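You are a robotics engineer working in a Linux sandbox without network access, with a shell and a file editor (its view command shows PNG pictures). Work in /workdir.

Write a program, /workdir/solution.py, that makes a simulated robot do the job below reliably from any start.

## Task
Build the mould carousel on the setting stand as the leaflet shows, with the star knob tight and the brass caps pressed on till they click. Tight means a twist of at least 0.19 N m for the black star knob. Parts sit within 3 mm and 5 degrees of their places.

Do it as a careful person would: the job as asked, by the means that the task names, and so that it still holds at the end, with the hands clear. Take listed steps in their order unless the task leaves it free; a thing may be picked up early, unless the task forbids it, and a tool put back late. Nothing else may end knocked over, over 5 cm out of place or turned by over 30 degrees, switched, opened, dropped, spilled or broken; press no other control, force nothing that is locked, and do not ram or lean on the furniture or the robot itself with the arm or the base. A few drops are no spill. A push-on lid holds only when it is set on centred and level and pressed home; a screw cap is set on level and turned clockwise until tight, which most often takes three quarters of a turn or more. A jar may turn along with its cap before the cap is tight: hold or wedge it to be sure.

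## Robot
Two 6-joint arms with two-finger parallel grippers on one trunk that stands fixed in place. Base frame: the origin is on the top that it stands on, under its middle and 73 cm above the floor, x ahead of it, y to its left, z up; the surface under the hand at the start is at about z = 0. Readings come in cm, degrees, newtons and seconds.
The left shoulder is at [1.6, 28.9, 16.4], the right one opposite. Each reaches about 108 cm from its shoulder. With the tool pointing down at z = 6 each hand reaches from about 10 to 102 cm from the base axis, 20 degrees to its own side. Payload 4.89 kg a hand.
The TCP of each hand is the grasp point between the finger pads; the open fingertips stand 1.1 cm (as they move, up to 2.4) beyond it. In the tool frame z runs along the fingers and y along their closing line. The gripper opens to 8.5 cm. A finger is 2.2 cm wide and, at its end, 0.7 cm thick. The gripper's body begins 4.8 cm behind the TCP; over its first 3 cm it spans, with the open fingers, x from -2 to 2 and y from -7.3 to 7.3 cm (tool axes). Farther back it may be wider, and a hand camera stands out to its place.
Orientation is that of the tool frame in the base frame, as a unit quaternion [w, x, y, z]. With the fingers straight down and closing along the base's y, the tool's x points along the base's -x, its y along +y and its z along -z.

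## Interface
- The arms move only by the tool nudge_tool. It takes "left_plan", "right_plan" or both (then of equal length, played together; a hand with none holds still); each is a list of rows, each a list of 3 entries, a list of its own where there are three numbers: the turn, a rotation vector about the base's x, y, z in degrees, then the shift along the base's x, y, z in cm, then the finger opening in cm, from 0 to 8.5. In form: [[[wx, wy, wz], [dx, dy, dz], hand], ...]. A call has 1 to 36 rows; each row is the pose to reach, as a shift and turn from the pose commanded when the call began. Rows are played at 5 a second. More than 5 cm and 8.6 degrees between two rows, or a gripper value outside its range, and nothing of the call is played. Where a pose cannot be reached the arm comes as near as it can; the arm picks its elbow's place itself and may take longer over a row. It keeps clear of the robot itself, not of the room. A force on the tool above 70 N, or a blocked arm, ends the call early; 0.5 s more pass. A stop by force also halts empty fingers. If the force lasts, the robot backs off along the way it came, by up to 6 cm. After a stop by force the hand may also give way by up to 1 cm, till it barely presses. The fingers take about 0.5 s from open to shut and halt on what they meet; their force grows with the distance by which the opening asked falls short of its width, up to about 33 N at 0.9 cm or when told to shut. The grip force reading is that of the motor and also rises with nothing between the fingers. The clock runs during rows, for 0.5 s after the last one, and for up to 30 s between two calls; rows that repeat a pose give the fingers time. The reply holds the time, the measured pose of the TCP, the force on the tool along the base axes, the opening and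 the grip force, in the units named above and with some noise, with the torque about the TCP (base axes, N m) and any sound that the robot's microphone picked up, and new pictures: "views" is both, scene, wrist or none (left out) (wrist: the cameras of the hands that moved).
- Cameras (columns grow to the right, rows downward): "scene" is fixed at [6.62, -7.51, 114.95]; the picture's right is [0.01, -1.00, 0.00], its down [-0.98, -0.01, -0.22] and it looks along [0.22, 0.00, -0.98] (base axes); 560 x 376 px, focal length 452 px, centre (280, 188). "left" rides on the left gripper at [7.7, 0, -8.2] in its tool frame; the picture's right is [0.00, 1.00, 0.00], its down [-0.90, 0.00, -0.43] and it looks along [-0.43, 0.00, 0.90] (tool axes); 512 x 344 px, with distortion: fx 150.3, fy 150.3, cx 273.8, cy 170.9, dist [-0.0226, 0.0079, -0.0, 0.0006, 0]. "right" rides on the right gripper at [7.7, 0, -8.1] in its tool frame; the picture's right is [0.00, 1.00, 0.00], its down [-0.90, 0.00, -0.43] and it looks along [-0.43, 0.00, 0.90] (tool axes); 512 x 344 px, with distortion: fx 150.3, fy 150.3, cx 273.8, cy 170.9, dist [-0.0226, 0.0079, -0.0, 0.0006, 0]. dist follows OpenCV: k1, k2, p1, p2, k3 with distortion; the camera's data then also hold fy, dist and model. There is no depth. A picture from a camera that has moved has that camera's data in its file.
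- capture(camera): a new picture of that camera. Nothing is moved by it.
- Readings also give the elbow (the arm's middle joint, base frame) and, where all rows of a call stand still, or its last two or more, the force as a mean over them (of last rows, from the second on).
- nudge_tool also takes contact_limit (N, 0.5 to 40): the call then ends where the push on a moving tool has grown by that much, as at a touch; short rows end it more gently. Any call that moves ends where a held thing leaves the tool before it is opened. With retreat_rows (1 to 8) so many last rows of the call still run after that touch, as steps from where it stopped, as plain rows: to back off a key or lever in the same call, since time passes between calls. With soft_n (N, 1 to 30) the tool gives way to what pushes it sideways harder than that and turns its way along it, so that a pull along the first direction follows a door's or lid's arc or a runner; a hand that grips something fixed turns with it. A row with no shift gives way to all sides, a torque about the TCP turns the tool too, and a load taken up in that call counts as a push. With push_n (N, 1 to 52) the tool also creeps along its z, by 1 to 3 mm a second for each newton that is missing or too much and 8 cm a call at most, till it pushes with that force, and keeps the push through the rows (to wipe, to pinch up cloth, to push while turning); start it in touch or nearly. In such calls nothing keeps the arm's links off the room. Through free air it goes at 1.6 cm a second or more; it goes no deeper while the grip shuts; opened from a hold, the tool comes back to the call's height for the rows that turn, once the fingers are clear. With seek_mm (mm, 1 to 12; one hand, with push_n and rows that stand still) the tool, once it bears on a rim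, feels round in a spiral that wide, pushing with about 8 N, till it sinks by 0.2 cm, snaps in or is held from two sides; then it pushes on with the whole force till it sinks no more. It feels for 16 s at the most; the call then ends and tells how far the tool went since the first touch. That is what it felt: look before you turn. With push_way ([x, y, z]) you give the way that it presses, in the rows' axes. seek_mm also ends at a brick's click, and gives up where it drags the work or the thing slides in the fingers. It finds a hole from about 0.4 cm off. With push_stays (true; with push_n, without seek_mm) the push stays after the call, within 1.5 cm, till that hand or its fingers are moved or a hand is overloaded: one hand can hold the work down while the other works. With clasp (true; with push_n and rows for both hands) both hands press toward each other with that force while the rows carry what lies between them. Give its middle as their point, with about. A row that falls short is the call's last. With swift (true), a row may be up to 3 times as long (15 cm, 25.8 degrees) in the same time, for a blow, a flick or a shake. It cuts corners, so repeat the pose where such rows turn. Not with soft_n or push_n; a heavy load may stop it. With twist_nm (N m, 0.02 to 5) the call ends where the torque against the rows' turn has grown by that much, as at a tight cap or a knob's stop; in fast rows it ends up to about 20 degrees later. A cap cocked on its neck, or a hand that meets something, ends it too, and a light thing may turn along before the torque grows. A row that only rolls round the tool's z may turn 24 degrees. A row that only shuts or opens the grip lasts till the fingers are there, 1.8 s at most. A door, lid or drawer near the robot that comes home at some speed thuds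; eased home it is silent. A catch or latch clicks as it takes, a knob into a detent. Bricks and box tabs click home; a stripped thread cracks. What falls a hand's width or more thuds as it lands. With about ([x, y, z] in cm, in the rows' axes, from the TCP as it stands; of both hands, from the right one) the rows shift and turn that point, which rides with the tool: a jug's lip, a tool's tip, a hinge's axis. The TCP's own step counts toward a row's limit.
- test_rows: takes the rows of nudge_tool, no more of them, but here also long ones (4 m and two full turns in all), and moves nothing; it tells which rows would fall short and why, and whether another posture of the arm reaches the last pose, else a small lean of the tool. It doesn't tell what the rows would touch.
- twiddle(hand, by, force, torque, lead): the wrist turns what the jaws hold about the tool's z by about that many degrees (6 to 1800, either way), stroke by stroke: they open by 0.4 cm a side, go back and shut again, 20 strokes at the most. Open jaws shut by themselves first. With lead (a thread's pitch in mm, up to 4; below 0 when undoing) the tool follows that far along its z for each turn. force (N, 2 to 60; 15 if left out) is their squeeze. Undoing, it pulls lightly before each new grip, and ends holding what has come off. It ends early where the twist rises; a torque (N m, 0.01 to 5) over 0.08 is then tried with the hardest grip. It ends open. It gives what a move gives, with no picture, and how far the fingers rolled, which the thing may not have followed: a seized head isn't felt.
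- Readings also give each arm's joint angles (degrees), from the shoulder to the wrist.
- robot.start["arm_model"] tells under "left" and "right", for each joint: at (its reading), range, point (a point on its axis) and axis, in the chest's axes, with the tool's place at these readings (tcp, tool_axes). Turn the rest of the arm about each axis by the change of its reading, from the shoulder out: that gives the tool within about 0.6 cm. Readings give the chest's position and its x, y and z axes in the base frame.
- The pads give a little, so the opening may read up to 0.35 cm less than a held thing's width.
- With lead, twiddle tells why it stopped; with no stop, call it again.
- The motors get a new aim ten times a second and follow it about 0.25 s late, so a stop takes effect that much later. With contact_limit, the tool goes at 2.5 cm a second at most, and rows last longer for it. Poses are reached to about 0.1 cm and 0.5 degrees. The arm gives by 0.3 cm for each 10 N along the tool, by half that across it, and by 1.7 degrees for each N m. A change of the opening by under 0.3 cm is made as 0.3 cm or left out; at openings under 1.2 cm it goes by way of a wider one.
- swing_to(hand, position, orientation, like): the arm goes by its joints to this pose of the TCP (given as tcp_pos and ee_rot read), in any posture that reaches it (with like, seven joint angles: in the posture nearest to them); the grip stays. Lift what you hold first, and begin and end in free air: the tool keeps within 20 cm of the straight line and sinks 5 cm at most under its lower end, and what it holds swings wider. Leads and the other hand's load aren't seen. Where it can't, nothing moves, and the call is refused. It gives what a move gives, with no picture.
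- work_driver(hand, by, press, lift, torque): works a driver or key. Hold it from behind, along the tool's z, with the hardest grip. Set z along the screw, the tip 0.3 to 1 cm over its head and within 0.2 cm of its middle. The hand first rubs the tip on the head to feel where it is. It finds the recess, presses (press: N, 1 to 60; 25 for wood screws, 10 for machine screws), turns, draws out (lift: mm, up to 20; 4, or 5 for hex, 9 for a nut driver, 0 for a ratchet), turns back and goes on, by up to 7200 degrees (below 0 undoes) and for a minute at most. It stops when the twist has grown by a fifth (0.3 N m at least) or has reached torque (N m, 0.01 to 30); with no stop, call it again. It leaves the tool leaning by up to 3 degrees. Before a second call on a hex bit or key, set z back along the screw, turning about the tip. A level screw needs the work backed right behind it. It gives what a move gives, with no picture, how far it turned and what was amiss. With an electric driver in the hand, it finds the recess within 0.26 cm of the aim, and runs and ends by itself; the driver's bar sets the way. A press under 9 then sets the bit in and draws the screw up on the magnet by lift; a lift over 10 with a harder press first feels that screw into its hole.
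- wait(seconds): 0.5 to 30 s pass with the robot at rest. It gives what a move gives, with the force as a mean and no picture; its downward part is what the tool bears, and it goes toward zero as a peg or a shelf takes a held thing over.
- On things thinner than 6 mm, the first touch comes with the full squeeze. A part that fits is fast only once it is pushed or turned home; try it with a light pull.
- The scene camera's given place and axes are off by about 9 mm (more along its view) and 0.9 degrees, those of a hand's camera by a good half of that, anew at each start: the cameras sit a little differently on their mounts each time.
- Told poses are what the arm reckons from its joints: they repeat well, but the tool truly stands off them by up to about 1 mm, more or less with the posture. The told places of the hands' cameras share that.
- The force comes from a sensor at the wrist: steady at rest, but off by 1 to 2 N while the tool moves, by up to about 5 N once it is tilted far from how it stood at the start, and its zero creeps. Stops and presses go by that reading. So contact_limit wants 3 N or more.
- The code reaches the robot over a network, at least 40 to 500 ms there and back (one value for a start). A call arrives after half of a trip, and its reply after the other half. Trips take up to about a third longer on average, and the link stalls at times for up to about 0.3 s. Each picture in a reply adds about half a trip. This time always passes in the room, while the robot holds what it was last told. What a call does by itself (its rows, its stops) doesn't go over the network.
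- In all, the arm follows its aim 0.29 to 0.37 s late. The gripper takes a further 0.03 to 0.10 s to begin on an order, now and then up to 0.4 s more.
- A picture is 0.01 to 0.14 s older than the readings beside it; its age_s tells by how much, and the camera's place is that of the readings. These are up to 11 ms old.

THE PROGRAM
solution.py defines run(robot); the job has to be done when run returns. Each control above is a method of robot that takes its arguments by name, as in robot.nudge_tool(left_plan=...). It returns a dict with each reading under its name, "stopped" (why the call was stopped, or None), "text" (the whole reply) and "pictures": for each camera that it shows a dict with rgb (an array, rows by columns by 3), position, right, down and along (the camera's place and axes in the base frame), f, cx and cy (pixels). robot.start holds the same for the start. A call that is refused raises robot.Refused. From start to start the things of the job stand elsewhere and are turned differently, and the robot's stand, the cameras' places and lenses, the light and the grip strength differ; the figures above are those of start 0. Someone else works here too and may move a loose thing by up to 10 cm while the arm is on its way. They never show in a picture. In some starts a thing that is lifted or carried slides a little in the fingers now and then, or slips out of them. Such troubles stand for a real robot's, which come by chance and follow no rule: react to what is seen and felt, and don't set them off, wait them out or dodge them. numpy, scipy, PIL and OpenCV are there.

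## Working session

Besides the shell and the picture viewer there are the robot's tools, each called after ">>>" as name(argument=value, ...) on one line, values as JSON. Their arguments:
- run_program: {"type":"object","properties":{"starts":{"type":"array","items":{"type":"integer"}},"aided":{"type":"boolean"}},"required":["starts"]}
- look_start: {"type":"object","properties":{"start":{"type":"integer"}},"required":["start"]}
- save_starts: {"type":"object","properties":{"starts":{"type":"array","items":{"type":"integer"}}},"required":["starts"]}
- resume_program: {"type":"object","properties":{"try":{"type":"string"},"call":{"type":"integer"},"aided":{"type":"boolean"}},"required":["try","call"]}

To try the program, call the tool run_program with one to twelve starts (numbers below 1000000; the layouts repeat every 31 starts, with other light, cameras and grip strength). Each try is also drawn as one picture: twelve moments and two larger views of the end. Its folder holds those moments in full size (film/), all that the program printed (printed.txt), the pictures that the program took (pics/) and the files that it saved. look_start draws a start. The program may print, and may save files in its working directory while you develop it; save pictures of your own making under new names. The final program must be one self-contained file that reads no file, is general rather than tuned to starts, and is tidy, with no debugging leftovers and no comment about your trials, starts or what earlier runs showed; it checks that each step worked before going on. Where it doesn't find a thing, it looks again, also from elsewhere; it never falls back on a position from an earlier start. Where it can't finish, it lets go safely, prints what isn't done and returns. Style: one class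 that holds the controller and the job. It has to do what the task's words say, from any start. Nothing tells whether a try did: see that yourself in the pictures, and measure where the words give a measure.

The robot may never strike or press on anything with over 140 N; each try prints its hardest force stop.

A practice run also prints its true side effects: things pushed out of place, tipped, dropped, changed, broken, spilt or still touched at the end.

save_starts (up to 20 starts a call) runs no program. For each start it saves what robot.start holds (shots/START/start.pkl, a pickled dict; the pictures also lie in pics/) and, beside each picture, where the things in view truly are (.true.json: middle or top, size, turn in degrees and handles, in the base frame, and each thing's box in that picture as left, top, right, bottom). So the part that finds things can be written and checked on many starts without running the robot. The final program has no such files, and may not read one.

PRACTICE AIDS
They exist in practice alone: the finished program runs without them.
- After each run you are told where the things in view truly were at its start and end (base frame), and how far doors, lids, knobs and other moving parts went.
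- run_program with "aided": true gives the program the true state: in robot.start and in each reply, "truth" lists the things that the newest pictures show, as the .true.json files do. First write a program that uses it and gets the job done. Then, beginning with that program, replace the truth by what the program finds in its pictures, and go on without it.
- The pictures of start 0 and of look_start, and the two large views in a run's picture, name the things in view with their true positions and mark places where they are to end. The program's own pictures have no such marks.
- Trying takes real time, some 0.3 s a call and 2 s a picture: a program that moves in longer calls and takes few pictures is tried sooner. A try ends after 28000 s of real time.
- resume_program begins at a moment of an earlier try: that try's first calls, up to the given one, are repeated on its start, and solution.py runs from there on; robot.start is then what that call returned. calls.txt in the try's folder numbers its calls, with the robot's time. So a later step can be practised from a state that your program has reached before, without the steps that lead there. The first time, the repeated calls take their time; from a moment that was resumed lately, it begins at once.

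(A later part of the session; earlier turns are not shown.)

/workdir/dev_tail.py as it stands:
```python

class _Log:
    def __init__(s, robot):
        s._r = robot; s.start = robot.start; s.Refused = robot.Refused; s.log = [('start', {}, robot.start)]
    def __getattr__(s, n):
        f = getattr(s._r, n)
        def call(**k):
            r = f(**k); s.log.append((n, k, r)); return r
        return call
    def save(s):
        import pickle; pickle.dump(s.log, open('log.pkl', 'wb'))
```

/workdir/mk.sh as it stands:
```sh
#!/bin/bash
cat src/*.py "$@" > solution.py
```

```bash
cd /workdir && python3 sm.py 031; python3 lg.py 031_start86 n | grep -v stroke | head -50; python3 lg.py 030_start91 n 415:790 | cut -c1-150 | grep -v 'slip\|aim\|down\|seen\|seek'
```

```text
031_start86 step 6 calls 252 seeks 1 slips 
   PRINT The carousel is built: the knob is tight and all five caps are pressed on.
  s 0 ('collar', None) 0
  n examined cup [ 13.18 -82.71   0.  ] -0.0 0 3 3 [2.68 1.17 1.3 ]
  n slip collar -0.15 [0.07 0.   2.38] -0.08
  n down [-0.01  0.08  2.36]
  n seen collar right
  s 1 ('plate', None) 27
  n slip plate 0.03 [0.04 0.   4.17] -0.02
  n down [-0.02 -0.01  6.91]
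  n down [0.   0.02 0.01]
  n seen plate right
  s 2 ('sleeve', None) 111
  n slip sleeve 0.0 [-0.04  0.    3.44] -0.05
  n down [ 0.   -0.01 -0.01]
  n seen sleeve right
  s 3 ('washer', None) 128
  n slip washer 0.01 [0.06 0.   2.43] -0.07
  n down [0.03 0.   0.01]
  n seen washer right
  s 4 ('knob', None) 153
  n slip knob -0.05 [0.13 0.   3.52] -0.02
  n down [-0.1   0.1   0.76]
  n seek [-0.1   0.1   0.74]
  n twist -0.1
  n twist 0.19
  n twist 0.19
  n twist 0.27
  n twist 0.25
  n twist 0.28
  n twist 0.33
  n tight 1560 13.14 [ 35.66 -40.92  12.57]
  n seen knob right
  s 5 ('ring', 0) 234
  n slip ring 0.03 [-0.05  0.    2.3 ] 0.01
  n aim [ 0.08 -0.03  5.  ] -1.47
  n down [ 0.    0.02 -0.01]
  n seen ring right
  s 6 ('ring', 1) 251
  s 12 ('cup', 2) 418
424 911s l nudg 4 {} [ 37.08 -17.15  10.43] [ 0.2 -0.5 -0.6] [-0.02  0.02  0.03] 2.83  4 : the held thing left the tool
  n SETBACK the cup did not come up with the hand
  n examined cup [ 36.05 -18.06   0.  ] -0.0 0 3 3 [2.37 1.12 1.37]
442 954s l nudg 18 {} [ 27.86 -11.39  16.89] [ 0.6 -0.8 -0.4] [0.06 0.07 0.02] 2.83 heard: thud  6 : the held thing left the tool
  n SETBACK stopped in row 6 (left hand): the held thing left the tool; the commanded pose is now the measured one
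  n examined cup [ 19.64 -11.49   0.  ] -0.0 0 3 3 [2.39 1.19 1.38]
460 997s l nudg 12 {} [21.53 -5.63 15.67] [-0.1 -0.6  0.1] [ 0.02 -0.02  0.03] 2.83  4 : the held thing left the tool
  n SETBACK stopped in row 4 (left hand): the held thing left the tool; the commanded pose is now the measured one
  n examined cup [ 11.98 -32.05   2.29] 146.25 95.5 1 3 [0.86 1.87 1.03]
  s 13 ('cup', 3) 493
  s 14 ('cup', 4) 521
  n examined cup [ 12.01 -31.98   2.29] 146.83 95.5 2 3 [1.07 2.02 1.18]
  n examined cup [ 12.   -31.98   2.29] 147.08 95.5 2 3 [0.76 1.97 0.78]
  n examined cup [ 12.01 -31.98   2.29] 146.44 95.5 2 3 [0.74 1.96 1.09]
  n examined cup [ 12.02 -31.97   2.29] 146.68 95.5 0 3 [1.16 2.   1.01]
  n examined cup [ 12.02 -31.99   2.29] 146.76 95.5 2 3 [0.72 1.97 1.07]
  n examined cup [ 12.   -31.99   2.29] 146.48 95.5 2 3 [0.71 1.96 1.11]
  n examined cup [ 12.01 -31.99   2.29] 146.71 95.5 2 3 [0.74 1.93 1.25]
  n examined cup [ 12.02 -32.     2.29] 146.05 95.5 2 3 [0.75 2.01 1.29]
  n examined cup [ 12.01 -32.     2.29] 146.4 95.5 2 3 [0.78 2.   1.13]
  n shove cup [ 10.28 -30.72   0.  ] 19.95 right [ 10.28 -30.72   0.  ] [-5.74  8.19  0.  ] [6.13 1.64 2.96]
  n examined cup [33.88  3.3   7.89] 117.03 95.5 0 3 [0.82 1.09 1.08]
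  n examined cup [31.28 -4.39  5.6 ] -0.0 0 0 0 [0. 0. 0.]
  n examined cup [31.08 -3.14  5.6 ] -0.0 0 0 0 [0. 0. 0.]
  n examined cup [  6.21 -26.45   2.29] 156.34 95.5 2 3 [0.83 1.98 0.65]
  n examined cup [ 20.09 -17.76   2.29] 90.48 95.5 3 3 [1.07 2.24 1.18]
```

```bash
cd /workdir && ./mk.sh dev1.py dev_tail.py && grep -n '^RESUME\|^LAST\|^RATE' solution.py
```

```text
1858:RESUME = None
1859:LAST = 20
1860:RATE, LO, HI = 0.0, 0.15, 0.95
```

>>> run_program(starts=[117,94,95,96,97,99,100,101,102,104,105,106])

```text
start 117: the program ran to its end; ended at 1468 s after 591 calls; force stops 0; side effects: none; picture: runs/032_start117/film.png
truly, at the start (base frame, cm): bronze thrust collar middle [39.5, -13.7, 0.5], turned -8.0 degrees; carousel plate middle [14.4, -17.6, 3.5], turned 91.0 degrees; red spacer sleeve middle [26.1, -33.8, 1.5], turned -151.0 degrees; clamp washer middle [49.4, 0.3, 0.4], turned -17.0 degrees; blue seat ring middle [30.7, -61.3, 0.5], turned -176.0 degrees; nylon cup mould middle [18.5, -33.8, 2.3], turned -43.0 degrees; blue seat ring middle [13.1, -54.8, 0.5], turned 59.0 degrees; nylon cup mould middle [53.8, -76.9, 2.3], turned 14.0 degrees; blue seat ring middle [23.1, -45.6, 0.5], turned -160.0 degrees; nylon cup mould middle [40.2, -50.7, 2.3], turned 130.0 degrees; blue seat ring middle [28.9, -77.6, 0.5], turned 21.0 degrees; nylon cup mould middle [13.1, -82.7, 2.3], turned 62.0 degrees; blue seat ring middle [28.9, -85.9, 0.5], turned 168.0 degrees; nylon cup mould middle [44.8, -82.3, 2.3], turned -128.0 degrees; brass mould cap middle [32.9, -51.6, 0.7], turned -80.0 degrees; brass mould cap middle [15.3, -64.7, 0.7], turned 162.0 degrees
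truly, at the end (base frame, cm): bronze thrust collar middle [35.7, -41.0, 4.5], turned -43.0 degrees; carousel plate middle [35.7, -41.0, 8.5], turned 54.0 degrees; red spacer sleeve middle [35.8, -41.0, 10.1], turned -177.0 degrees; clamp washer middle [35.8, -41.0, 12.0], turned -96.0 degrees; blue seat ring middle [37.8, -34.8, 6.1], turned 176.0 degrees; nylon cup mould middle [30.4, -44.8, 8.8], turned -106.0 degrees; blue seat ring middle [30.4, -44.9, 6.1], turned 89.0 degrees; nylon cup mould middle [37.9, -34.7, 8.8], turned 84.0 degrees; blue seat ring middle [30.5, -37.1, 6.1], turned -160.0 degrees; nylon cup mould middle [42.4, -41.1, 8.8], turned 141.0 degrees; nylon cup mould middle [30.4, -37.0, 8.8], turned 140.0 degrees; nylon cup mould middle [37.7, -47.3, 8.8], turned -108.0 degrees; brass mould cap middle [30.4, -37.1, 11.8], turned 170.0 degrees; brass mould cap middle [30.4, -44.8, 11.8], turned -80.0 degrees; brass mould cap middle [37.8, -34.7, 11.8], turned 106.0 degrees; brass mould cap middle [37.7, -47.3, 11.8], turned -86.0 degrees
The carousel is built: the knob is tight and all five caps are pressed on.

start 94: the program ran to its end; ended at 1615 s after 682 calls; force stops 0; side effects: none; picture: runs/032_start94/film.png
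truly, at the start (base frame, cm): bronze thrust collar middle [55.9, 34.8, 0.5], turned -41.0 degrees; carousel plate middle [20.3, 19.4, 3.5], turned 45.0 degrees; red spacer sleeve middle [45.3, 6.0, 1.5], turned 112.0 degrees; clamp washer middle [44.7, 30.7, 0.4], turned -179.0 degrees; blue seat ring middle [11.2, -16.7, 0.5], turned 61.0 degrees; nylon cup mould middle [30.7, -13.0, 2.3], turned -117.0 degrees; blue seat ring middle [22.8, 0.1, 0.5], turned -74.0 degrees; nylon cup mould middle [36.1, -28.5, 2.3], turned -53.0 degrees; blue seat ring middle [25.5, -34.8, 0.5], turned -87.0 degrees; nylon cup mould middle [21.5, -11.6, 2.3], turned 16.0 degrees; blue seat ring middle [49.9, -39.3, 0.5], turned -177.0 degrees; nylon cup mould middle [43.6, -27.4, 2.3], turned 10.0 degrees; blue seat ring middle [18.3, -32.5, 0.5], turned 88.0 degrees; nylon cup mould middle [38.3, -45.3, 2.3], turned 179.0 degrees; brass mould cap middle [55.4, -43.3, 0.7], turned 90.0 degrees; brass mould cap middle [59.8, -22.4, 0.7], turned -176.0 degrees
truly, at the end (base frame, cm): carousel plate middle [35.7, -1.0, 8.5], turned -19.0 degrees; red spacer sleeve middle [35.7, -1.0, 10.1], turned 143.0 degrees; clamp washer middle [35.7, -1.0, 12.0], turned 157.0 degrees; blue seat ring middle [30.3, -4.8, 6.1], turned -32.0 degrees; nylon cup mould middle [37.9, 5.3, 8.8], turned -112.0 degrees; blue seat ring middle [42.3, -1.1, 6.1], turned 129.0 degrees; nylon cup mould middle [37.7, -7.3, 8.8], turned 22.0 degrees; blue seat ring middle [37.7, -7.3, 6.1], turned -51.0 degrees; nylon cup mould middle [30.5, 3.0, 8.8], turned 38.0 degrees; blue seat ring middle [37.8, 5.3, 6.1], turned 176.0 degrees; nylon cup mould middle [42.3, -1.1, 8.8], turned 48.0 degrees; blue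 seat ring middle [30.4, 3.0, 6.1], turned -114.0 degrees; nylon cup mould middle [30.3, -4.8, 8.8], turned -122.0 degrees; brass mould cap middle [30.4, 3.0, 11.8], turned 135.0 degrees; brass mould cap middle [37.8, 5.3, 11.8], turned 169.0 degrees; brass mould cap middle [30.3, -4.8, 11.8], turned 45.0 degrees
The carousel is built: the knob is tight and all five caps are pressed on.

start 95: the program ran to its end; ended at 1405 s after 618 calls; force stops 0; side effects: none; picture: runs/032_start95/film.png
truly, at the start (base frame, cm): bronze thrust collar middle [43.6, -10.8, 0.5], turned 162.0 degrees; carousel plate middle [31.9, 25.3, 3.5], turned -101.0 degrees; red spacer sleeve middle [46.4, 31.4, 1.5], turned 105.0 degrees; clamp washer middle [46.5, 6.2, 0.4], turned -175.0 degrees; blue seat ring middle [44.1, -41.4, 0.5], turned -154.0 degrees; nylon cup mould middle [24.4, 7.9, 2.3], turned 116.0 degrees; blue seat ring middle [32.9, -17.2, 0.5], turned -21.0 degrees; nylon cup mould middle [29.2, -40.9, 2.3], turned -136.0 degrees; blue seat ring middle [15.2, -27.7, 0.5], turned -17.0 degrees; nylon cup mould middle [48.4, -30.9, 2.3], turned 114.0 degrees; blue seat ring middle [23.4, -9.4, 0.5], turned 159.0 degrees; nylon cup mould middle [40.9, -29.0, 2.3], turned -89.0 degrees; blue seat ring middle [31.0, -25.6, 0.5], turned -179.0 degrees; nylon cup mould middle [29.7, -32.7, 2.3], turned -178.0 degrees; brass mould cap middle [25.9, 0.7, 0.7], turned -74.0 degrees; brass mould cap middle [53.6, -39.6, 0.7], turned 127.0 degrees
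truly, at the end (base frame, cm): carousel plate middle [35.7, -1.0, 8.5], turned -91.0 degrees; red spacer sleeve middle [35.7, -1.0, 10.1], turned 103.0 degrees; clamp washer middle [35.7, -1.0, 12.0], turned 172.0 degrees; blue seat ring middle [30.3, -4.8, 6.1], turned -58.0 degrees; nylon cup mould middle [37.8, 5.2, 8.8], turned 87.0 degrees; blue seat ring middle [37.9, 5.3, 6.1], turned -20.0 degrees; nylon cup mould middle [30.4, 3.0, 8.8], turned -114.0 degrees; blue seat ring middle [37.7, -7.3, 6.1], turned 48.0 degrees; nylon cup mould middle [30.3, -4.8, 8.8], turned 160.0 degrees; blue seat ring middle [42.3, -1.1, 6.1], turned 158.0 degrees; nylon cup mould middle [37.7, -7.3, 8.8], turned -74.0 degrees; blue seat ring middle [30.4, 3.0, 6.1], turned 139.0 degrees; nylon cup mould middle [42.3, -1.1, 8.8], turned -155.0 degrees; brass mould cap middle [30.4, 3.0, 11.8], turned -115.0 degrees; brass mould cap middle [30.3, -4.8, 11.8], turned -174.0 degrees; brass mould cap middle [42.3, -1.1, 11.8], turned -85.0 degrees
The carousel is built: the knob is tight and all five caps are pressed on.

start 96: the program ran to its end; ended at 1162 s after 529 calls; force stops 0; side effects: none; picture: runs/032_start96/film.png
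truly, at the start (base frame, cm): bronze thrust collar middle [48.9, 29.1, 0.5], turned -73.0 degrees; carousel plate middle [23.1, 18.4, 3.5], turned -81.0 degrees; red spacer sleeve middle [57.7, 27.5, 1.5], turned 53.0 degrees; clamp washer middle [41.2, 21.6, 0.4], turned 40.0 degrees; blue seat ring middle [6.4, -10.1, 0.5], turned -93.0 degrees; nylon cup mould middle [46.9, 3.9, 2.3], turned -79.0 degrees; blue seat ring middle [25.5, -36.5, 0.5], turned -154.0 degrees; nylon cup mould middle [30.5, -45.7, 2.3], turned 149.0 degrees; blue seat ring middle [18.1, 2.6, 0.5], turned 19.0 degrees; nylon cup mould middle [21.1, -44.7, 2.3], turned -80.0 degrees; blue seat ring middle [42.6, -15.1, 0.5], turned 102.0 degrees; nylon cup mould middle [45.3, -27.3, 2.3], turned -30.0 degrees; blue seat ring middle [53.9, -42.0, 0.5], turned 69.0 degrees; nylon cup mould middle [36.8, -35.7, 2.3], turned 165.0 degrees; brass mould cap middle [45.5, -5.9, 0.7], turned 113.0 degrees; brass mould cap middle [50.7, -34.0, 0.7], turned 55.0 degrees
truly, at the end (base frame, cm): carousel plate middle [35.7, -1.0, 8.5], turned -91.0 degrees; red spacer sleeve middle [35.7, -1.0, 10.1], turned 44.0 degrees; clamp washer middle [35.7, -1.0, 12.0], turned 31.0 degrees; blue seat ring middle [37.7, -7.3, 6.1], turned -123.0 degrees; nylon cup mould middle [37.8, 5.3, 8.8], turned -66.0 degrees; blue seat ring middle [37.8, 5.2, 6.1], turned -162.0 degrees; nylon cup mould middle [30.3, -4.8, 8.8], turned -153.0 degrees; blue seat ring middle [30.4, 3.0, 6.1], turned 109.0 degrees; nylon cup mould middle [37.7, -7.3, 8.8], turned -23.0 degrees; blue seat ring middle [42.3, -1.1, 6.1], turned 73.0 degrees; nylon cup mould middle [42.3, -1.1, 8.8], turned 5.0 degrees; blue seat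 ring middle [30.3, -4.7, 6.1], turned 146.0 degrees; nylon cup mould middle [30.4, 3.0, 8.8], turned -174.0 degrees; brass mould cap middle [37.6, -7.3, 11.8], turned 119.0 degrees; brass mould cap middle [30.3, -4.8, 11.8], turned 103.0 degrees; brass mould cap middle [37.8, 5.3, 11.8], turned -15.0 degrees
The carousel is built: the knob is tight and all five caps are pressed on.

start 97: the program ran to its end; ended at 1335 s after 634 calls; force stops 0; side effects: none; picture: runs/032_start97/film.png
truly, at the start (base frame, cm): bronze thrust collar middle [49.2, 24.6, 0.5], turned -58.0 degrees; carousel plate middle [30.5, 17.0, 3.5], turned 169.0 degrees; red spacer sleeve middle [25.1, 32.1, 1.5], turned -103.0 degrees; clamp washer middle [46.1, 15.2, 0.4], turned 173.0 degrees; blue seat ring middle [20.4, -37.8, 0.5], turned 93.0 degrees; nylon cup mould middle [36.7, -11.8, 2.3], turned 127.0 degrees; blue seat ring middle [59.1, -39.1, 0.5], turned -79.0 degrees; nylon cup mould middle [54.0, -28.8, 2.3], turned 176.0 degrees; blue seat ring middle [11.7, -11.6, 0.5], turned 71.0 degrees; nylon cup mould middle [45.8, -9.2, 2.3], turned 91.0 degrees; blue seat ring middle [28.4, -20.9, 0.5], turned -163.0 degrees; nylon cup mould middle [31.5, -46.4, 2.3], turned -36.0 degrees; blue seat ring middle [38.1, -33.4, 0.5], turned 5.0 degrees; nylon cup mould middle [39.1, -48.2, 2.3], turned 93.0 degrees; brass mould cap middle [30.6, -10.0, 0.7], turned -91.0 degrees; brass mould cap middle [29.2, -29.7, 0.7], turned 121.0 degrees
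truly, at the end (base frame, cm): carousel plate middle [35.7, -1.0, 8.5], turned -163.0 degrees; clamp washer middle [35.7, -1.0, 12.0], turned 173.0 degrees; blue seat ring middle [30.5, 3.0, 6.1], turned -161.0 degrees; nylon cup mould middle [37.9, 5.2, 8.8], turned 86.0 degrees; blue seat ring middle [30.3, -4.7, 6.1], turned 30.0 degrees; nylon cup mould middle [30.4, 3.1, 8.8], turned -172.0 degrees; blue seat ring middle [37.6, -7.3, 6.1], turned -131.0 degrees; nylon cup mould middle [42.3, -1.1, 8.8], turned 120.0 degrees; blue seat ring middle [42.3, -1.1, 6.1], turned -135.0 degrees; nylon cup mould middle [30.3, -4.7, 8.8], turned 21.0 degrees; blue seat ring middle [37.9, 5.3, 6.1], turned 46.0 degrees; nylon cup mould middle [37.6, -7.3, 8.8], turned 106.0 degrees; brass mould cap middle [30.3, -4.7, 11.8], turned 104.0 degrees; brass mould cap middle [42.3, -1.1, 11.8], turned -179.0 degrees; brass mould cap middle [30.4, 3.0, 11.8], turned -153.0 degrees; brass mould cap middle [37.6, -7.3, 11.8], turned 68.0 degrees
The carousel is built: the knob is tight and all five caps are pressed on.

start 99: the program ran to its end; ended at 1218 s after 536 calls; force stops 0; side effects: none; picture: runs/032_start99/film.png
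truly, at the start (base frame, cm): bronze thrust collar middle [35.4, -15.1, 0.5], turned -80.0 degrees; carousel plate middle [17.6, -17.8, 3.5], turned 119.0 degrees; red spacer sleeve middle [46.9, -0.8, 1.5], turned 169.0 degrees; clamp washer middle [37.4, 3.6, 0.4], turned 126.0 degrees; blue seat ring middle [23.1, -37.3, 0.5], turned -114.0 degrees; nylon cup mould middle [14.8, -58.9, 2.3], turned -68.0 degrees; blue seat ring middle [17.4, -47.9, 0.5], turned -64.0 degrees; nylon cup mould middle [55.3, -61.6, 2.3], turned 106.0 degrees; blue seat ring middle [31.6, -65.4, 0.5], turned -151.0 degrees; nylon cup mould middle [45.8, -65.0, 2.3], turned 68.0 degrees; blue seat ring middle [34.7, -56.2, 0.5], turned -24.0 degrees; nylon cup mould middle [15.6, -75.2, 2.3], turned -50.0 degrees; blue seat ring middle [26.7, -75.2, 0.5], turned -21.0 degrees; nylon cup mould middle [47.9, -74.0, 2.3], turned 180.0 degrees; brass mould cap middle [45.1, -53.2, 0.7], turned 176.0 degrees; brass mould cap middle [39.9, -21.1, 0.7], turned 49.0 degrees
truly, at the end (base frame, cm): carousel plate middle [35.7, -31.0, 8.5], turned -163.0 degrees; red spacer sleeve middle [35.7, -31.0, 10.1], turned 129.0 degrees; clamp washer middle [35.7, -31.0, 12.0], turned 57.0 degrees; blue seat ring middle [37.7, -37.3, 6.1], turned -27.0 degrees; nylon cup mould middle [42.3, -31.1, 8.8], turned -14.0 degrees; blue seat ring middle [42.3, -31.1, 6.1], turned 4.0 degrees; nylon cup mould middle [30.4, -27.1, 8.8], turned 133.0 degrees; blue seat ring middle [30.4, -27.1, 6.1], turned -100.0 degrees; nylon cup mould middle [37.8, -24.8, 8.8], turned 164.0 degrees; blue seat ring middle [30.3, -34.8, 6.1], turned 26.0 degrees; nylon cup mould middle [30.3, -34.8, 8.8], turned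 39.0 degrees; blue seat ring middle [37.8, -24.8, 6.1], turned -15.0 degrees; nylon cup mould middle [37.6, -37.3, 8.8], turned -175.0 degrees; brass mould cap middle [37.8, -24.7, 11.8], turned -121.0 degrees; brass mould cap middle [30.4, -27.0, 11.8], turned 132.0 degrees; brass mould cap middle [30.3, -34.8, 11.8], turned -177.0 degrees
The carousel is built: the knob is tight and all five caps are pressed on.

start 100: the program ran to its end; ended at 1208 s after 544 calls; force stops 0; side effects: none; picture: runs/032_start100/film.png
truly, at the start (base frame, cm): bronze thrust collar middle [45.0, -6.0, 0.5], turned 88.0 degrees; carousel plate middle [21.1, 23.9, 3.5], turned -101.0 degrees; red spacer sleeve middle [43.0, 9.7, 1.5], turned 107.0 degrees; clamp washer middle [54.4, 23.7, 0.4], turned -84.0 degrees; blue seat ring middle [28.4, -13.2, 0.5], turned -170.0 degrees; nylon cup mould middle [39.6, -18.1, 2.3], turned -76.0 degrees; blue seat ring middle [33.3, -28.1, 0.5], turned 23.0 degrees; nylon cup mould middle [65.0, -41.8, 2.3], turned 75.0 degrees; blue seat ring middle [36.9, -48.0, 0.5], turned -6.0 degrees; nylon cup mould middle [42.3, -32.1, 2.3], turned 106.0 degrees; blue seat ring middle [20.0, -39.8, 0.5], turned -106.0 degrees; nylon cup mould middle [16.4, -13.7, 2.3], turned -4.0 degrees; blue seat ring middle [23.1, -28.2, 0.5], turned -77.0 degrees; nylon cup mould middle [63.3, -29.2, 2.3], turned 166.0 degrees; brass mould cap middle [49.0, -32.4, 0.7], turned 133.0 degrees; brass mould cap middle [53.6, -44.4, 0.7], turned -38.0 degrees
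truly, at the end (base frame, cm): carousel plate middle [35.7, -1.0, 8.5], turned -163.0 degrees; red spacer sleeve middle [35.7, -1.0, 10.1], turned 128.0 degrees; clamp washer middle [35.7, -1.0, 12.0], turned -139.0 degrees; blue seat ring middle [37.7, -7.3, 6.1], turned -131.0 degrees; nylon cup mould middle [37.7, -7.3, 8.8], turned -78.0 degrees; blue seat ring middle [42.3, -1.1, 6.1], turned 67.0 degrees; nylon cup mould middle [30.3, -4.8, 8.8], turned 157.0 degrees; blue seat ring middle [30.5, 2.9, 6.1], turned 16.0 degrees; nylon cup mould middle [42.3, -1.1, 8.8], turned 127.0 degrees; blue seat ring middle [30.3, -4.8, 6.1], turned 65.0 degrees; nylon cup mould middle [37.8, 5.3, 8.8], turned 10.0 degrees; blue seat ring middle [37.8, 5.2, 6.1], turned -84.0 degrees; nylon cup mould middle [30.5, 3.0, 8.8], turned 105.0 degrees; brass mould cap middle [42.3, -1.1, 11.8], turned 171.0 degrees; brass mould cap middle [30.4, 3.0, 11.8], turned -27.0 degrees; brass mould cap middle [37.7, -7.3, 11.8], turned -23.0 degrees
The carousel is built: the knob is tight and all five caps are pressed on.

start 101: the program ran to its end; ended at 1259 s after 590 calls; force stops 0; side effects: none; picture: runs/032_start101/film.png
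truly, at the start (base frame, cm): bronze thrust collar middle [50.0, 10.8, 0.5], turned -63.0 degrees; carousel plate middle [21.6, 16.7, 3.5], turned -156.0 degrees; red spacer sleeve middle [44.4, -4.8, 1.5], turned -126.0 degrees; clamp washer middle [48.9, 28.1, 0.4], turned -87.0 degrees; blue seat ring middle [26.6, -3.3, 0.5], turned -59.0 degrees; nylon cup mould middle [12.7, -25.6, 2.3], turned 78.0 degrees; blue seat ring middle [13.0, -1.9, 0.5], turned -113.0 degrees; nylon cup mould middle [19.1, -38.3, 2.3], turned 138.0 degrees; blue seat ring middle [35.2, -45.2, 0.5], turned -95.0 degrees; nylon cup mould middle [41.2, -31.5, 2.3], turned 72.0 degrees; blue seat ring middle [31.3, -30.0, 0.5], turned -63.0 degrees; nylon cup mould middle [61.2, -29.1, 2.3], turned 94.0 degrees; blue seat ring middle [26.7, -11.8, 0.5], turned 110.0 degrees; nylon cup mould middle [53.6, -38.4, 2.3], turned -124.0 degrees; brass mould cap middle [26.2, -40.1, 0.7], turned 120.0 degrees; brass mould cap middle [43.5, -42.0, 0.7], turned 71.0 degrees
truly, at the end (base frame, cm): carousel plate middle [35.7, -1.0, 8.5], turned -162.0 degrees; red spacer sleeve middle [35.7, -1.0, 10.1], turned 108.0 degrees; clamp washer middle [35.7, -1.0, 12.0], turned -94.0 degrees; blue seat ring middle [30.4, 2.9, 6.1], turned 35.0 degrees; nylon cup mould middle [37.7, -7.2, 8.8], turned 151.0 degrees; blue seat ring middle [37.8, -7.3, 6.1], turned 27.0 degrees; nylon cup mould middle [30.3, -4.9, 8.8], turned -57.0 degrees; blue seat ring middle [30.4, -4.9, 6.1], turned -133.0 degrees; nylon cup mould middle [42.3, -0.9, 8.8], turned 95.0 degrees; blue seat ring middle [42.3, -0.9, 6.1], turned -18.0 degrees; nylon cup mould middle [37.7, 5.3, 8.8], turned 79.0 degrees;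 blue seat ring middle [37.7, 5.3, 6.1], turned 110.0 degrees; nylon cup mould middle [30.3, 2.9, 8.8], turned -76.0 degrees; brass mould cap middle [37.7, 5.3, 11.8], turned 104.0 degrees; brass mould cap middle [37.8, -7.2, 11.8], turned 89.0 degrees; brass mould cap middle [30.4, -4.9, 11.8], turned -89.0 degrees
The carousel is built: the knob is tight and all five caps are pressed on.

start 102: the program ran to its end; ended at 1338 s after 562 calls; force stops 0; side effects: none; picture: runs/032_start102/film.png
truly, at the start (base frame, cm): bronze thrust collar middle [48.3, -9.2, 0.5], turned -121.0 degrees; carousel plate middle [32.3, 22.4, 3.5], turned -10.0 degrees; red spacer sleeve middle [31.0, 7.3, 1.5], turned 89.0 degrees; clamp washer middle [63.5, 27.8, 0.4], turned 116.0 degrees; blue seat ring middle [23.3, 6.3, 0.5], turned 148.0 degrees; nylon cup mould middle [15.1, -2.9, 2.3], turned 33.0 degrees; blue seat ring middle [16.1, -28.7, 0.5], turned 127.0 degrees; nylon cup mould middle [16.4, -15.1, 2.3], turned -108.0 degrees; blue seat ring middle [29.5, -34.9, 0.5], turned 64.0 degrees; nylon cup mould middle [34.8, -26.1, 2.3], turned -129.0 degrees; blue seat ring middle [34.4, -16.4, 0.5], turned -95.0 degrees; nylon cup mould middle [29.1, -46.8, 2.3], turned 121.0 degrees; blue seat ring middle [40.0, -40.5, 0.5], turned -14.0 degrees; nylon cup mould middle [51.3, -37.1, 2.3], turned 3.0 degrees; brass mould cap middle [44.0, -30.9, 0.7], turned -105.0 degrees; brass mould cap middle [58.2, -38.9, 0.7], turned -120.0 degrees
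truly, at the end (base frame, cm): carousel plate middle [35.7, -1.0, 8.5], turned -18.0 degrees; blue seat ring middle [42.3, -1.0, 6.1], turned 147.0 degrees; nylon cup mould middle [37.7, -7.3, 8.8], turned 86.0 degrees; blue seat ring middle [37.7, -7.3, 6.1], turned 168.0 degrees; nylon cup mould middle [37.8, 5.3, 8.8], turned -95.0 degrees; blue seat ring middle [37.8, 5.3, 6.1], turned 55.0 degrees; nylon cup mould middle [42.3, -1.0, 8.8], turned -110.0 degrees; blue seat ring middle [30.4, -4.8, 6.1], turned -104.0 degrees; nylon cup mould middle [30.3, -4.8, 8.8], turned 179.0 degrees; blue seat ring middle [30.4, 2.9, 6.1], turned 6.0 degrees; nylon cup mould middle [30.4, 3.0, 8.8], turned -14.0 degrees; brass mould cap middle [30.4, 2.9, 11.8], turned -90.0 degrees; brass mould cap middle [30.3, -4.8, 11.8], turned -66.0 degrees; brass mould cap middle [42.3, -1.0, 11.8], turned -52.0 degrees; brass mould cap middle [37.8, 5.3, 11.8], turned -14.0 degrees; brass mould cap middle [37.7, -7.3, 11.8], turned -138.0 degrees
The carousel is built: the knob is tight and all five caps are pressed on.

start 104: the program ran to its end; ended at 1678 s after 617 calls; force stops 0; side effects: ss rest was pushed out of place; picture: runs/032_start104/film.png
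truly, at the start (base frame, cm): bronze thrust collar middle [45.8, 0.1, 0.5], turned -112.0 degrees; carousel plate middle [31.8, 14.0, 3.5], turned -93.0 degrees; red spacer sleeve middle [53.6, 24.5, 1.5], turned 0.0 degrees; clamp washer middle [46.0, 8.8, 0.4], turned 126.0 degrees; blue seat ring middle [28.9, -23.5, 0.5], turned 2.0 degrees; nylon cup mould middle [32.6, -53.7, 2.3], turned -126.0 degrees; blue seat ring middle [40.2, -31.7, 0.5], turned -173.0 degrees; nylon cup mould middle [49.0, -13.4, 2.3], turned 168.0 degrees; blue seat ring middle [22.5, -58.4, 0.5], turned 94.0 degrees; nylon cup mould middle [53.3, -38.0, 2.3], turned -69.0 degrees; blue seat ring middle [27.2, -33.1, 0.5], turned 62.0 degrees; nylon cup mould middle [22.0, -42.4, 2.3], turned 90.0 degrees; blue seat ring middle [37.6, -22.9, 0.5], turned -46.0 degrees; nylon cup mould middle [48.7, -22.2, 2.3], turned 131.0 degrees; brass mould cap middle [32.1, -1.6, 0.7], turned 165.0 degrees; brass mould cap middle [32.5, -42.4, 0.7], turned 103.0 degrees
truly, at the end (base frame, cm): carousel plate middle [35.7, -11.0, 8.5], turned -88.0 degrees; blue seat ring middle [37.6, -4.6, 6.1], turned -12.0 degrees; nylon cup mould middle [30.3, -7.2, 8.8], turned -76.0 degrees; blue seat ring middle [42.4, -10.8, 6.1], turned -127.0 degrees; nylon cup mould middle [48.9, -13.5, 2.3], turned 167.0 degrees; blue seat ring middle [38.0, -17.2, 6.1], turned 76.0 degrees; nylon cup mould middle [37.6, -4.6, 8.8], turned -16.0 degrees; blue seat ring middle [30.3, -7.2, 6.1], turned 69.0 degrees; nylon cup mould middle [30.5, -15.0, 8.8], turned 67.0 degrees; blue seat ring middle [30.5, -15.0, 6.1], turned -7.0 degrees; nylon cup mould middle [42.3, -10.8, 8.8], turned 139.0 degrees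; brass mould cap middle [20.0, -0.8, 0.7], turned -165.0 degrees; brass mould cap middle [32.5, -42.4, 0.7], turned 103.0 degrees; brass mould cap middle [46.5, -29.2, 0.7], turned -99.0 degrees; brass mould cap middle [45.6, -43.3, 0.7], turned 1.0 degrees; brass mould cap middle [57.2, -53.3, 0.7], turned 150.0 degrees
Stopped: the cup is not where it was seen. Not fitted: 1 x cup, 5 x cap

start 105: the program ran to its end; ended at 1141 s after 550 calls; force stops 0; side effects: none; picture: runs/032_start105/film.png
truly, at the start (base frame, cm): bronze thrust collar middle [23.7, 4.8, 0.5], turned 37.0 degrees; carousel plate middle [26.3, 25.7, 3.5], turned 98.0 degrees; red spacer sleeve middle [55.8, 32.7, 1.5], turned -61.0 degrees; clamp washer middle [42.0, 30.8, 0.4], turned 76.0 degrees; blue seat ring middle [29.4, -25.3, 0.5], turned 102.0 degrees; nylon cup mould middle [24.9, -12.6, 2.3], turned -60.0 degrees; blue seat ring middle [44.3, -16.2, 0.5], turned -103.0 degrees; nylon cup mould middle [14.6, -12.5, 2.3], turned 121.0 degrees; blue seat ring middle [32.7, -46.0, 0.5], turned -153.0 degrees; nylon cup mould middle [35.2, -15.1, 2.3], turned 126.0 degrees; blue seat ring middle [43.8, -27.4, 0.5], turned 78.0 degrees; nylon cup mould middle [60.8, -28.4, 2.3], turned 8.0 degrees; blue seat ring middle [27.3, -35.3, 0.5], turned -4.0 degrees; nylon cup mould middle [41.5, -42.3, 2.3], turned 92.0 degrees; brass mould cap middle [37.0, -31.9, 0.7], turned -52.0 degrees; brass mould cap middle [22.0, -2.7, 0.7], turned 87.0 degrees
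truly, at the end (base frame, cm): carousel plate middle [35.7, -1.0, 8.5], turned 54.0 degrees; red spacer sleeve middle [35.7, -1.0, 10.1], turned -65.0 degrees; clamp washer middle [35.7, -1.0, 12.0], turned 55.0 degrees; blue seat ring middle [37.8, 5.3, 6.1], turned 7.0 degrees; nylon cup mould middle [37.7, -7.3, 8.8], turned -45.0 degrees; blue seat ring middle [42.3, -1.0, 6.1], turned -73.0 degrees; nylon cup mould middle [42.3, -1.0, 8.8], turned -166.0 degrees; blue seat ring middle [30.3, -4.8, 6.1], turned -78.0 degrees; nylon cup mould middle [30.4, 2.9, 8.8], turned 64.0 degrees; blue seat ring middle [37.7, -7.3, 6.1], turned 146.0 degrees; nylon cup mould middle [37.8, 5.3, 8.8], turned 22.0 degrees; blue seat ring middle [30.4, 2.9, 6.1], turned 11.0 degrees; nylon cup mould middle [30.4, -4.8, 8.8], turned 135.0 degrees; brass mould cap middle [37.7, -7.3, 11.8], turned -34.0 degrees; brass mould cap middle [30.3, -4.8, 11.8], turned 95.0 degrees; brass mould cap middle [42.3, -1.0, 11.8], turned -7.0 degrees
The carousel is built: the knob is tight and all five caps are pressed on.

start 106: the program ran to its end; ended at 1410 s after 625 calls; force stops 0; side effects: none; picture: runs/032_start106/film.png
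truly, at the start (base frame, cm): bronze thrust collar middle [48.1, 14.0, 0.5], turned 27.0 degrees; carousel plate middle [21.5, 10.3, 3.5], turned -85.0 degrees; red spacer sleeve middle [38.8, 24.3, 1.5], turned -124.0 degrees; clamp washer middle [38.5, -25.9, 0.4], turned 83.0 degrees; blue seat ring middle [10.3, -15.4, 0.5], turned 73.0 degrees; nylon cup mould middle [33.8, -5.3, 2.3], turned 104.0 degrees; blue seat ring middle [3.3, -58.1, 0.5], turned -56.0 degrees; nylon cup mould middle [28.4, -61.2, 2.3], turned -91.0 degrees; blue seat ring middle [24.0, -30.2, 0.5], turned 68.0 degrees; nylon cup mould middle [26.1, -45.9, 2.3], turned -9.0 degrees; blue seat ring middle [6.3, -28.8, 0.5], turned 104.0 degrees; nylon cup mould middle [32.0, -25.3, 2.3], turned -13.0 degrees; blue seat ring middle [35.9, -55.1, 0.5], turned -38.0 degrees; nylon cup mould middle [52.2, -56.7, 2.3], turned 94.0 degrees; brass mould cap middle [23.5, -4.3, 0.7], turned 164.0 degrees; brass mould cap middle [37.5, 1.0, 0.7], turned 56.0 degrees
truly, at the end (base frame, cm): carousel plate middle [30.7, -16.0, 8.5], turned -162.0 degrees; red spacer sleeve middle [30.7, -16.0, 10.1], turned -163.0 degrees; clamp washer middle [30.7, -16.0, 12.0], turned 127.0 degrees; blue seat ring middle [37.4, -16.1, 6.1], turned 72.0 degrees; nylon cup mould middle [37.3, -16.0, 8.8], turned 89.0 degrees; blue seat ring middle [25.3, -19.9, 6.1], turned -176.0 degrees; nylon cup mould middle [32.8, -9.7, 8.8], turned 6.0 degrees; blue seat ring middle [32.8, -9.8, 6.1], turned -59.0 degrees; nylon cup mould middle [25.4, -12.1, 8.8], turned 81.0 degrees; blue seat ring middle [25.4, -12.1, 6.1], turned 107.0 degrees; nylon cup mould middle [32.7, -22.3, 8.8], turned -28.0 degrees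; blue seat ring middle [32.7, -22.3, 6.1], turned 55.0 degrees; nylon cup mould middle [25.4, -19.8, 8.8], turned 156.0 degrees; brass mould cap middle [25.4, -19.8, 11.8], turned -129.0 degrees; brass mould cap middle [25.4, -12.1, 11.8], turned 23.0 degrees; brass mould cap middle [32.7, -22.3, 11.8], turned 89.0 degrees
The carousel is built: the knob is tight and all five caps are pressed on.
```

```bash
cd /workdir && python3 sm.py 032 | grep -v PRINT; python3 lg.py 032_start104 n 400:999 | cut -c1-150 | grep -v 'slip\|aim\|down\|seen c\|seek' | tail -50
```

```text
032_start100 step 20 calls 544 seeks 1 slips 
032_start101 step 20 calls 590 seeks 1 slips 
  step14: #444 DROP;
032_start102 step 20 calls 562 seeks 1 slips 
032_start104 step 14 calls 617 seeks 3 slips cup#421:0.3 
  step2: #103 sleeve moved; #116 DROP;
  step4: #175 no room to take knob;
  step9: #347 DROP;
  step13: #434 DROP;*
  step14: #518 cup moved;** #548 fingers did not close on cup; #551 cup moved;*** #607 no room to take cup; #616 cup moved;
032_start105 step 20 calls 550 seeks 4 slips 
032_start106 step 20 calls 625 seeks 11 slips plate#118:0.3 
  step13: #455 no room to take cup;
  step19: #594 no loose cap;
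032_start117 step 20 calls 591 seeks 1 slips cup#430:0.9 cup#448:0.9 
  step1: #70 DROP;
  step4: #198 knob moved;
  step6: #300 DROP;
032_start94 step 20 calls 682 seeks 1 slips 
  step7: #294 DROP;
  step13: #442 DROP;
  step15: #516 DROP;*
  step18: #609 fingers met something on way to cap;*
032_start95 step 20 calls 618 seeks 2 slips 
  step7: #278 DROP;
  step17: #501 DROP;
032_start96 step 20 calls 529 seeks 1 slips 
032_start97 step 20 calls 634 seeks 1 slips 
  step3: #145 DROP;
  step8: #307 ring moved;
  step9: #362 DROP;
  step14: #484 DROP; #494 no loose cup;
032_start99 step 20 calls 536 seeks 1 slips 
  step1: #88 knob moved;
  step10: #334 cup moved;
  s 12 ('cup', 2) 405
  s 13 ('cup', 3) 426
434 1088s r nudg 4 {} [ 48.85 -13.34  10.35] [ 0.3 -0.5 -0.3] [0.04 0.07 0.01] 2.8  4 : the held thing left the tool
  n SETBACK the cup did not come up with the hand
  n examined cup [40.54 51.46  2.29] -89.91 95.5 3 3 [0.97 1.68 1.09]
463 1165s l nudg 14 {} [ 30.32 -27.09  16.13] [-0.5  0.5  0.1] [-0.07 -0.06  0.02] 2.76  6 : the held thing left the tool
  n SETBACK stopped in row 6 (left hand): the held thing left the tool; the commanded pose is now the measured one
  n examined cup [ 35.83 -33.89   2.29] -37.33 95.5 3 3 [1.09 2.2  1.04]
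  n examined cup [ 34.97 -33.82   0.  ] -0.0 0 3 3 [2.5  1.16 1.36]
  s 14 ('cup', 4) 508
  n SETBACK the cup is not where it was seen
  n SETBACK the cup is not where it was seen
  n SETBACK the cup is not where it was seen
  n examined cup [51.79 35.23  2.29] -47.2 95.5 2 3 [0.72 0.85 0.68]
  n SETBACK the fingers did not close on the cup
  n SETBACK the cup is not where it was seen
  n examined cup [39.56 49.9   2.29] 0.48 95.5 2 3 [0.99 1.29 1.04]
  n SETBACK the cup is not where it was seen
  n SETBACK the cup is not where it was seen
  n SETBACK the cup is not where it was seen
  n examined cup [39.58 50.02  2.29] -0.67 95.5 2 3 [0.91 1.29 0.98]
  n shove cup [42.05 49.21  0.  ] inf left [42.05 49.21  0.  ] [6. 0. 0.] [-4.5  -0.    5.36]
  n SETBACK no room to take the cup
  n SETBACK the cup is not where it was seen
```

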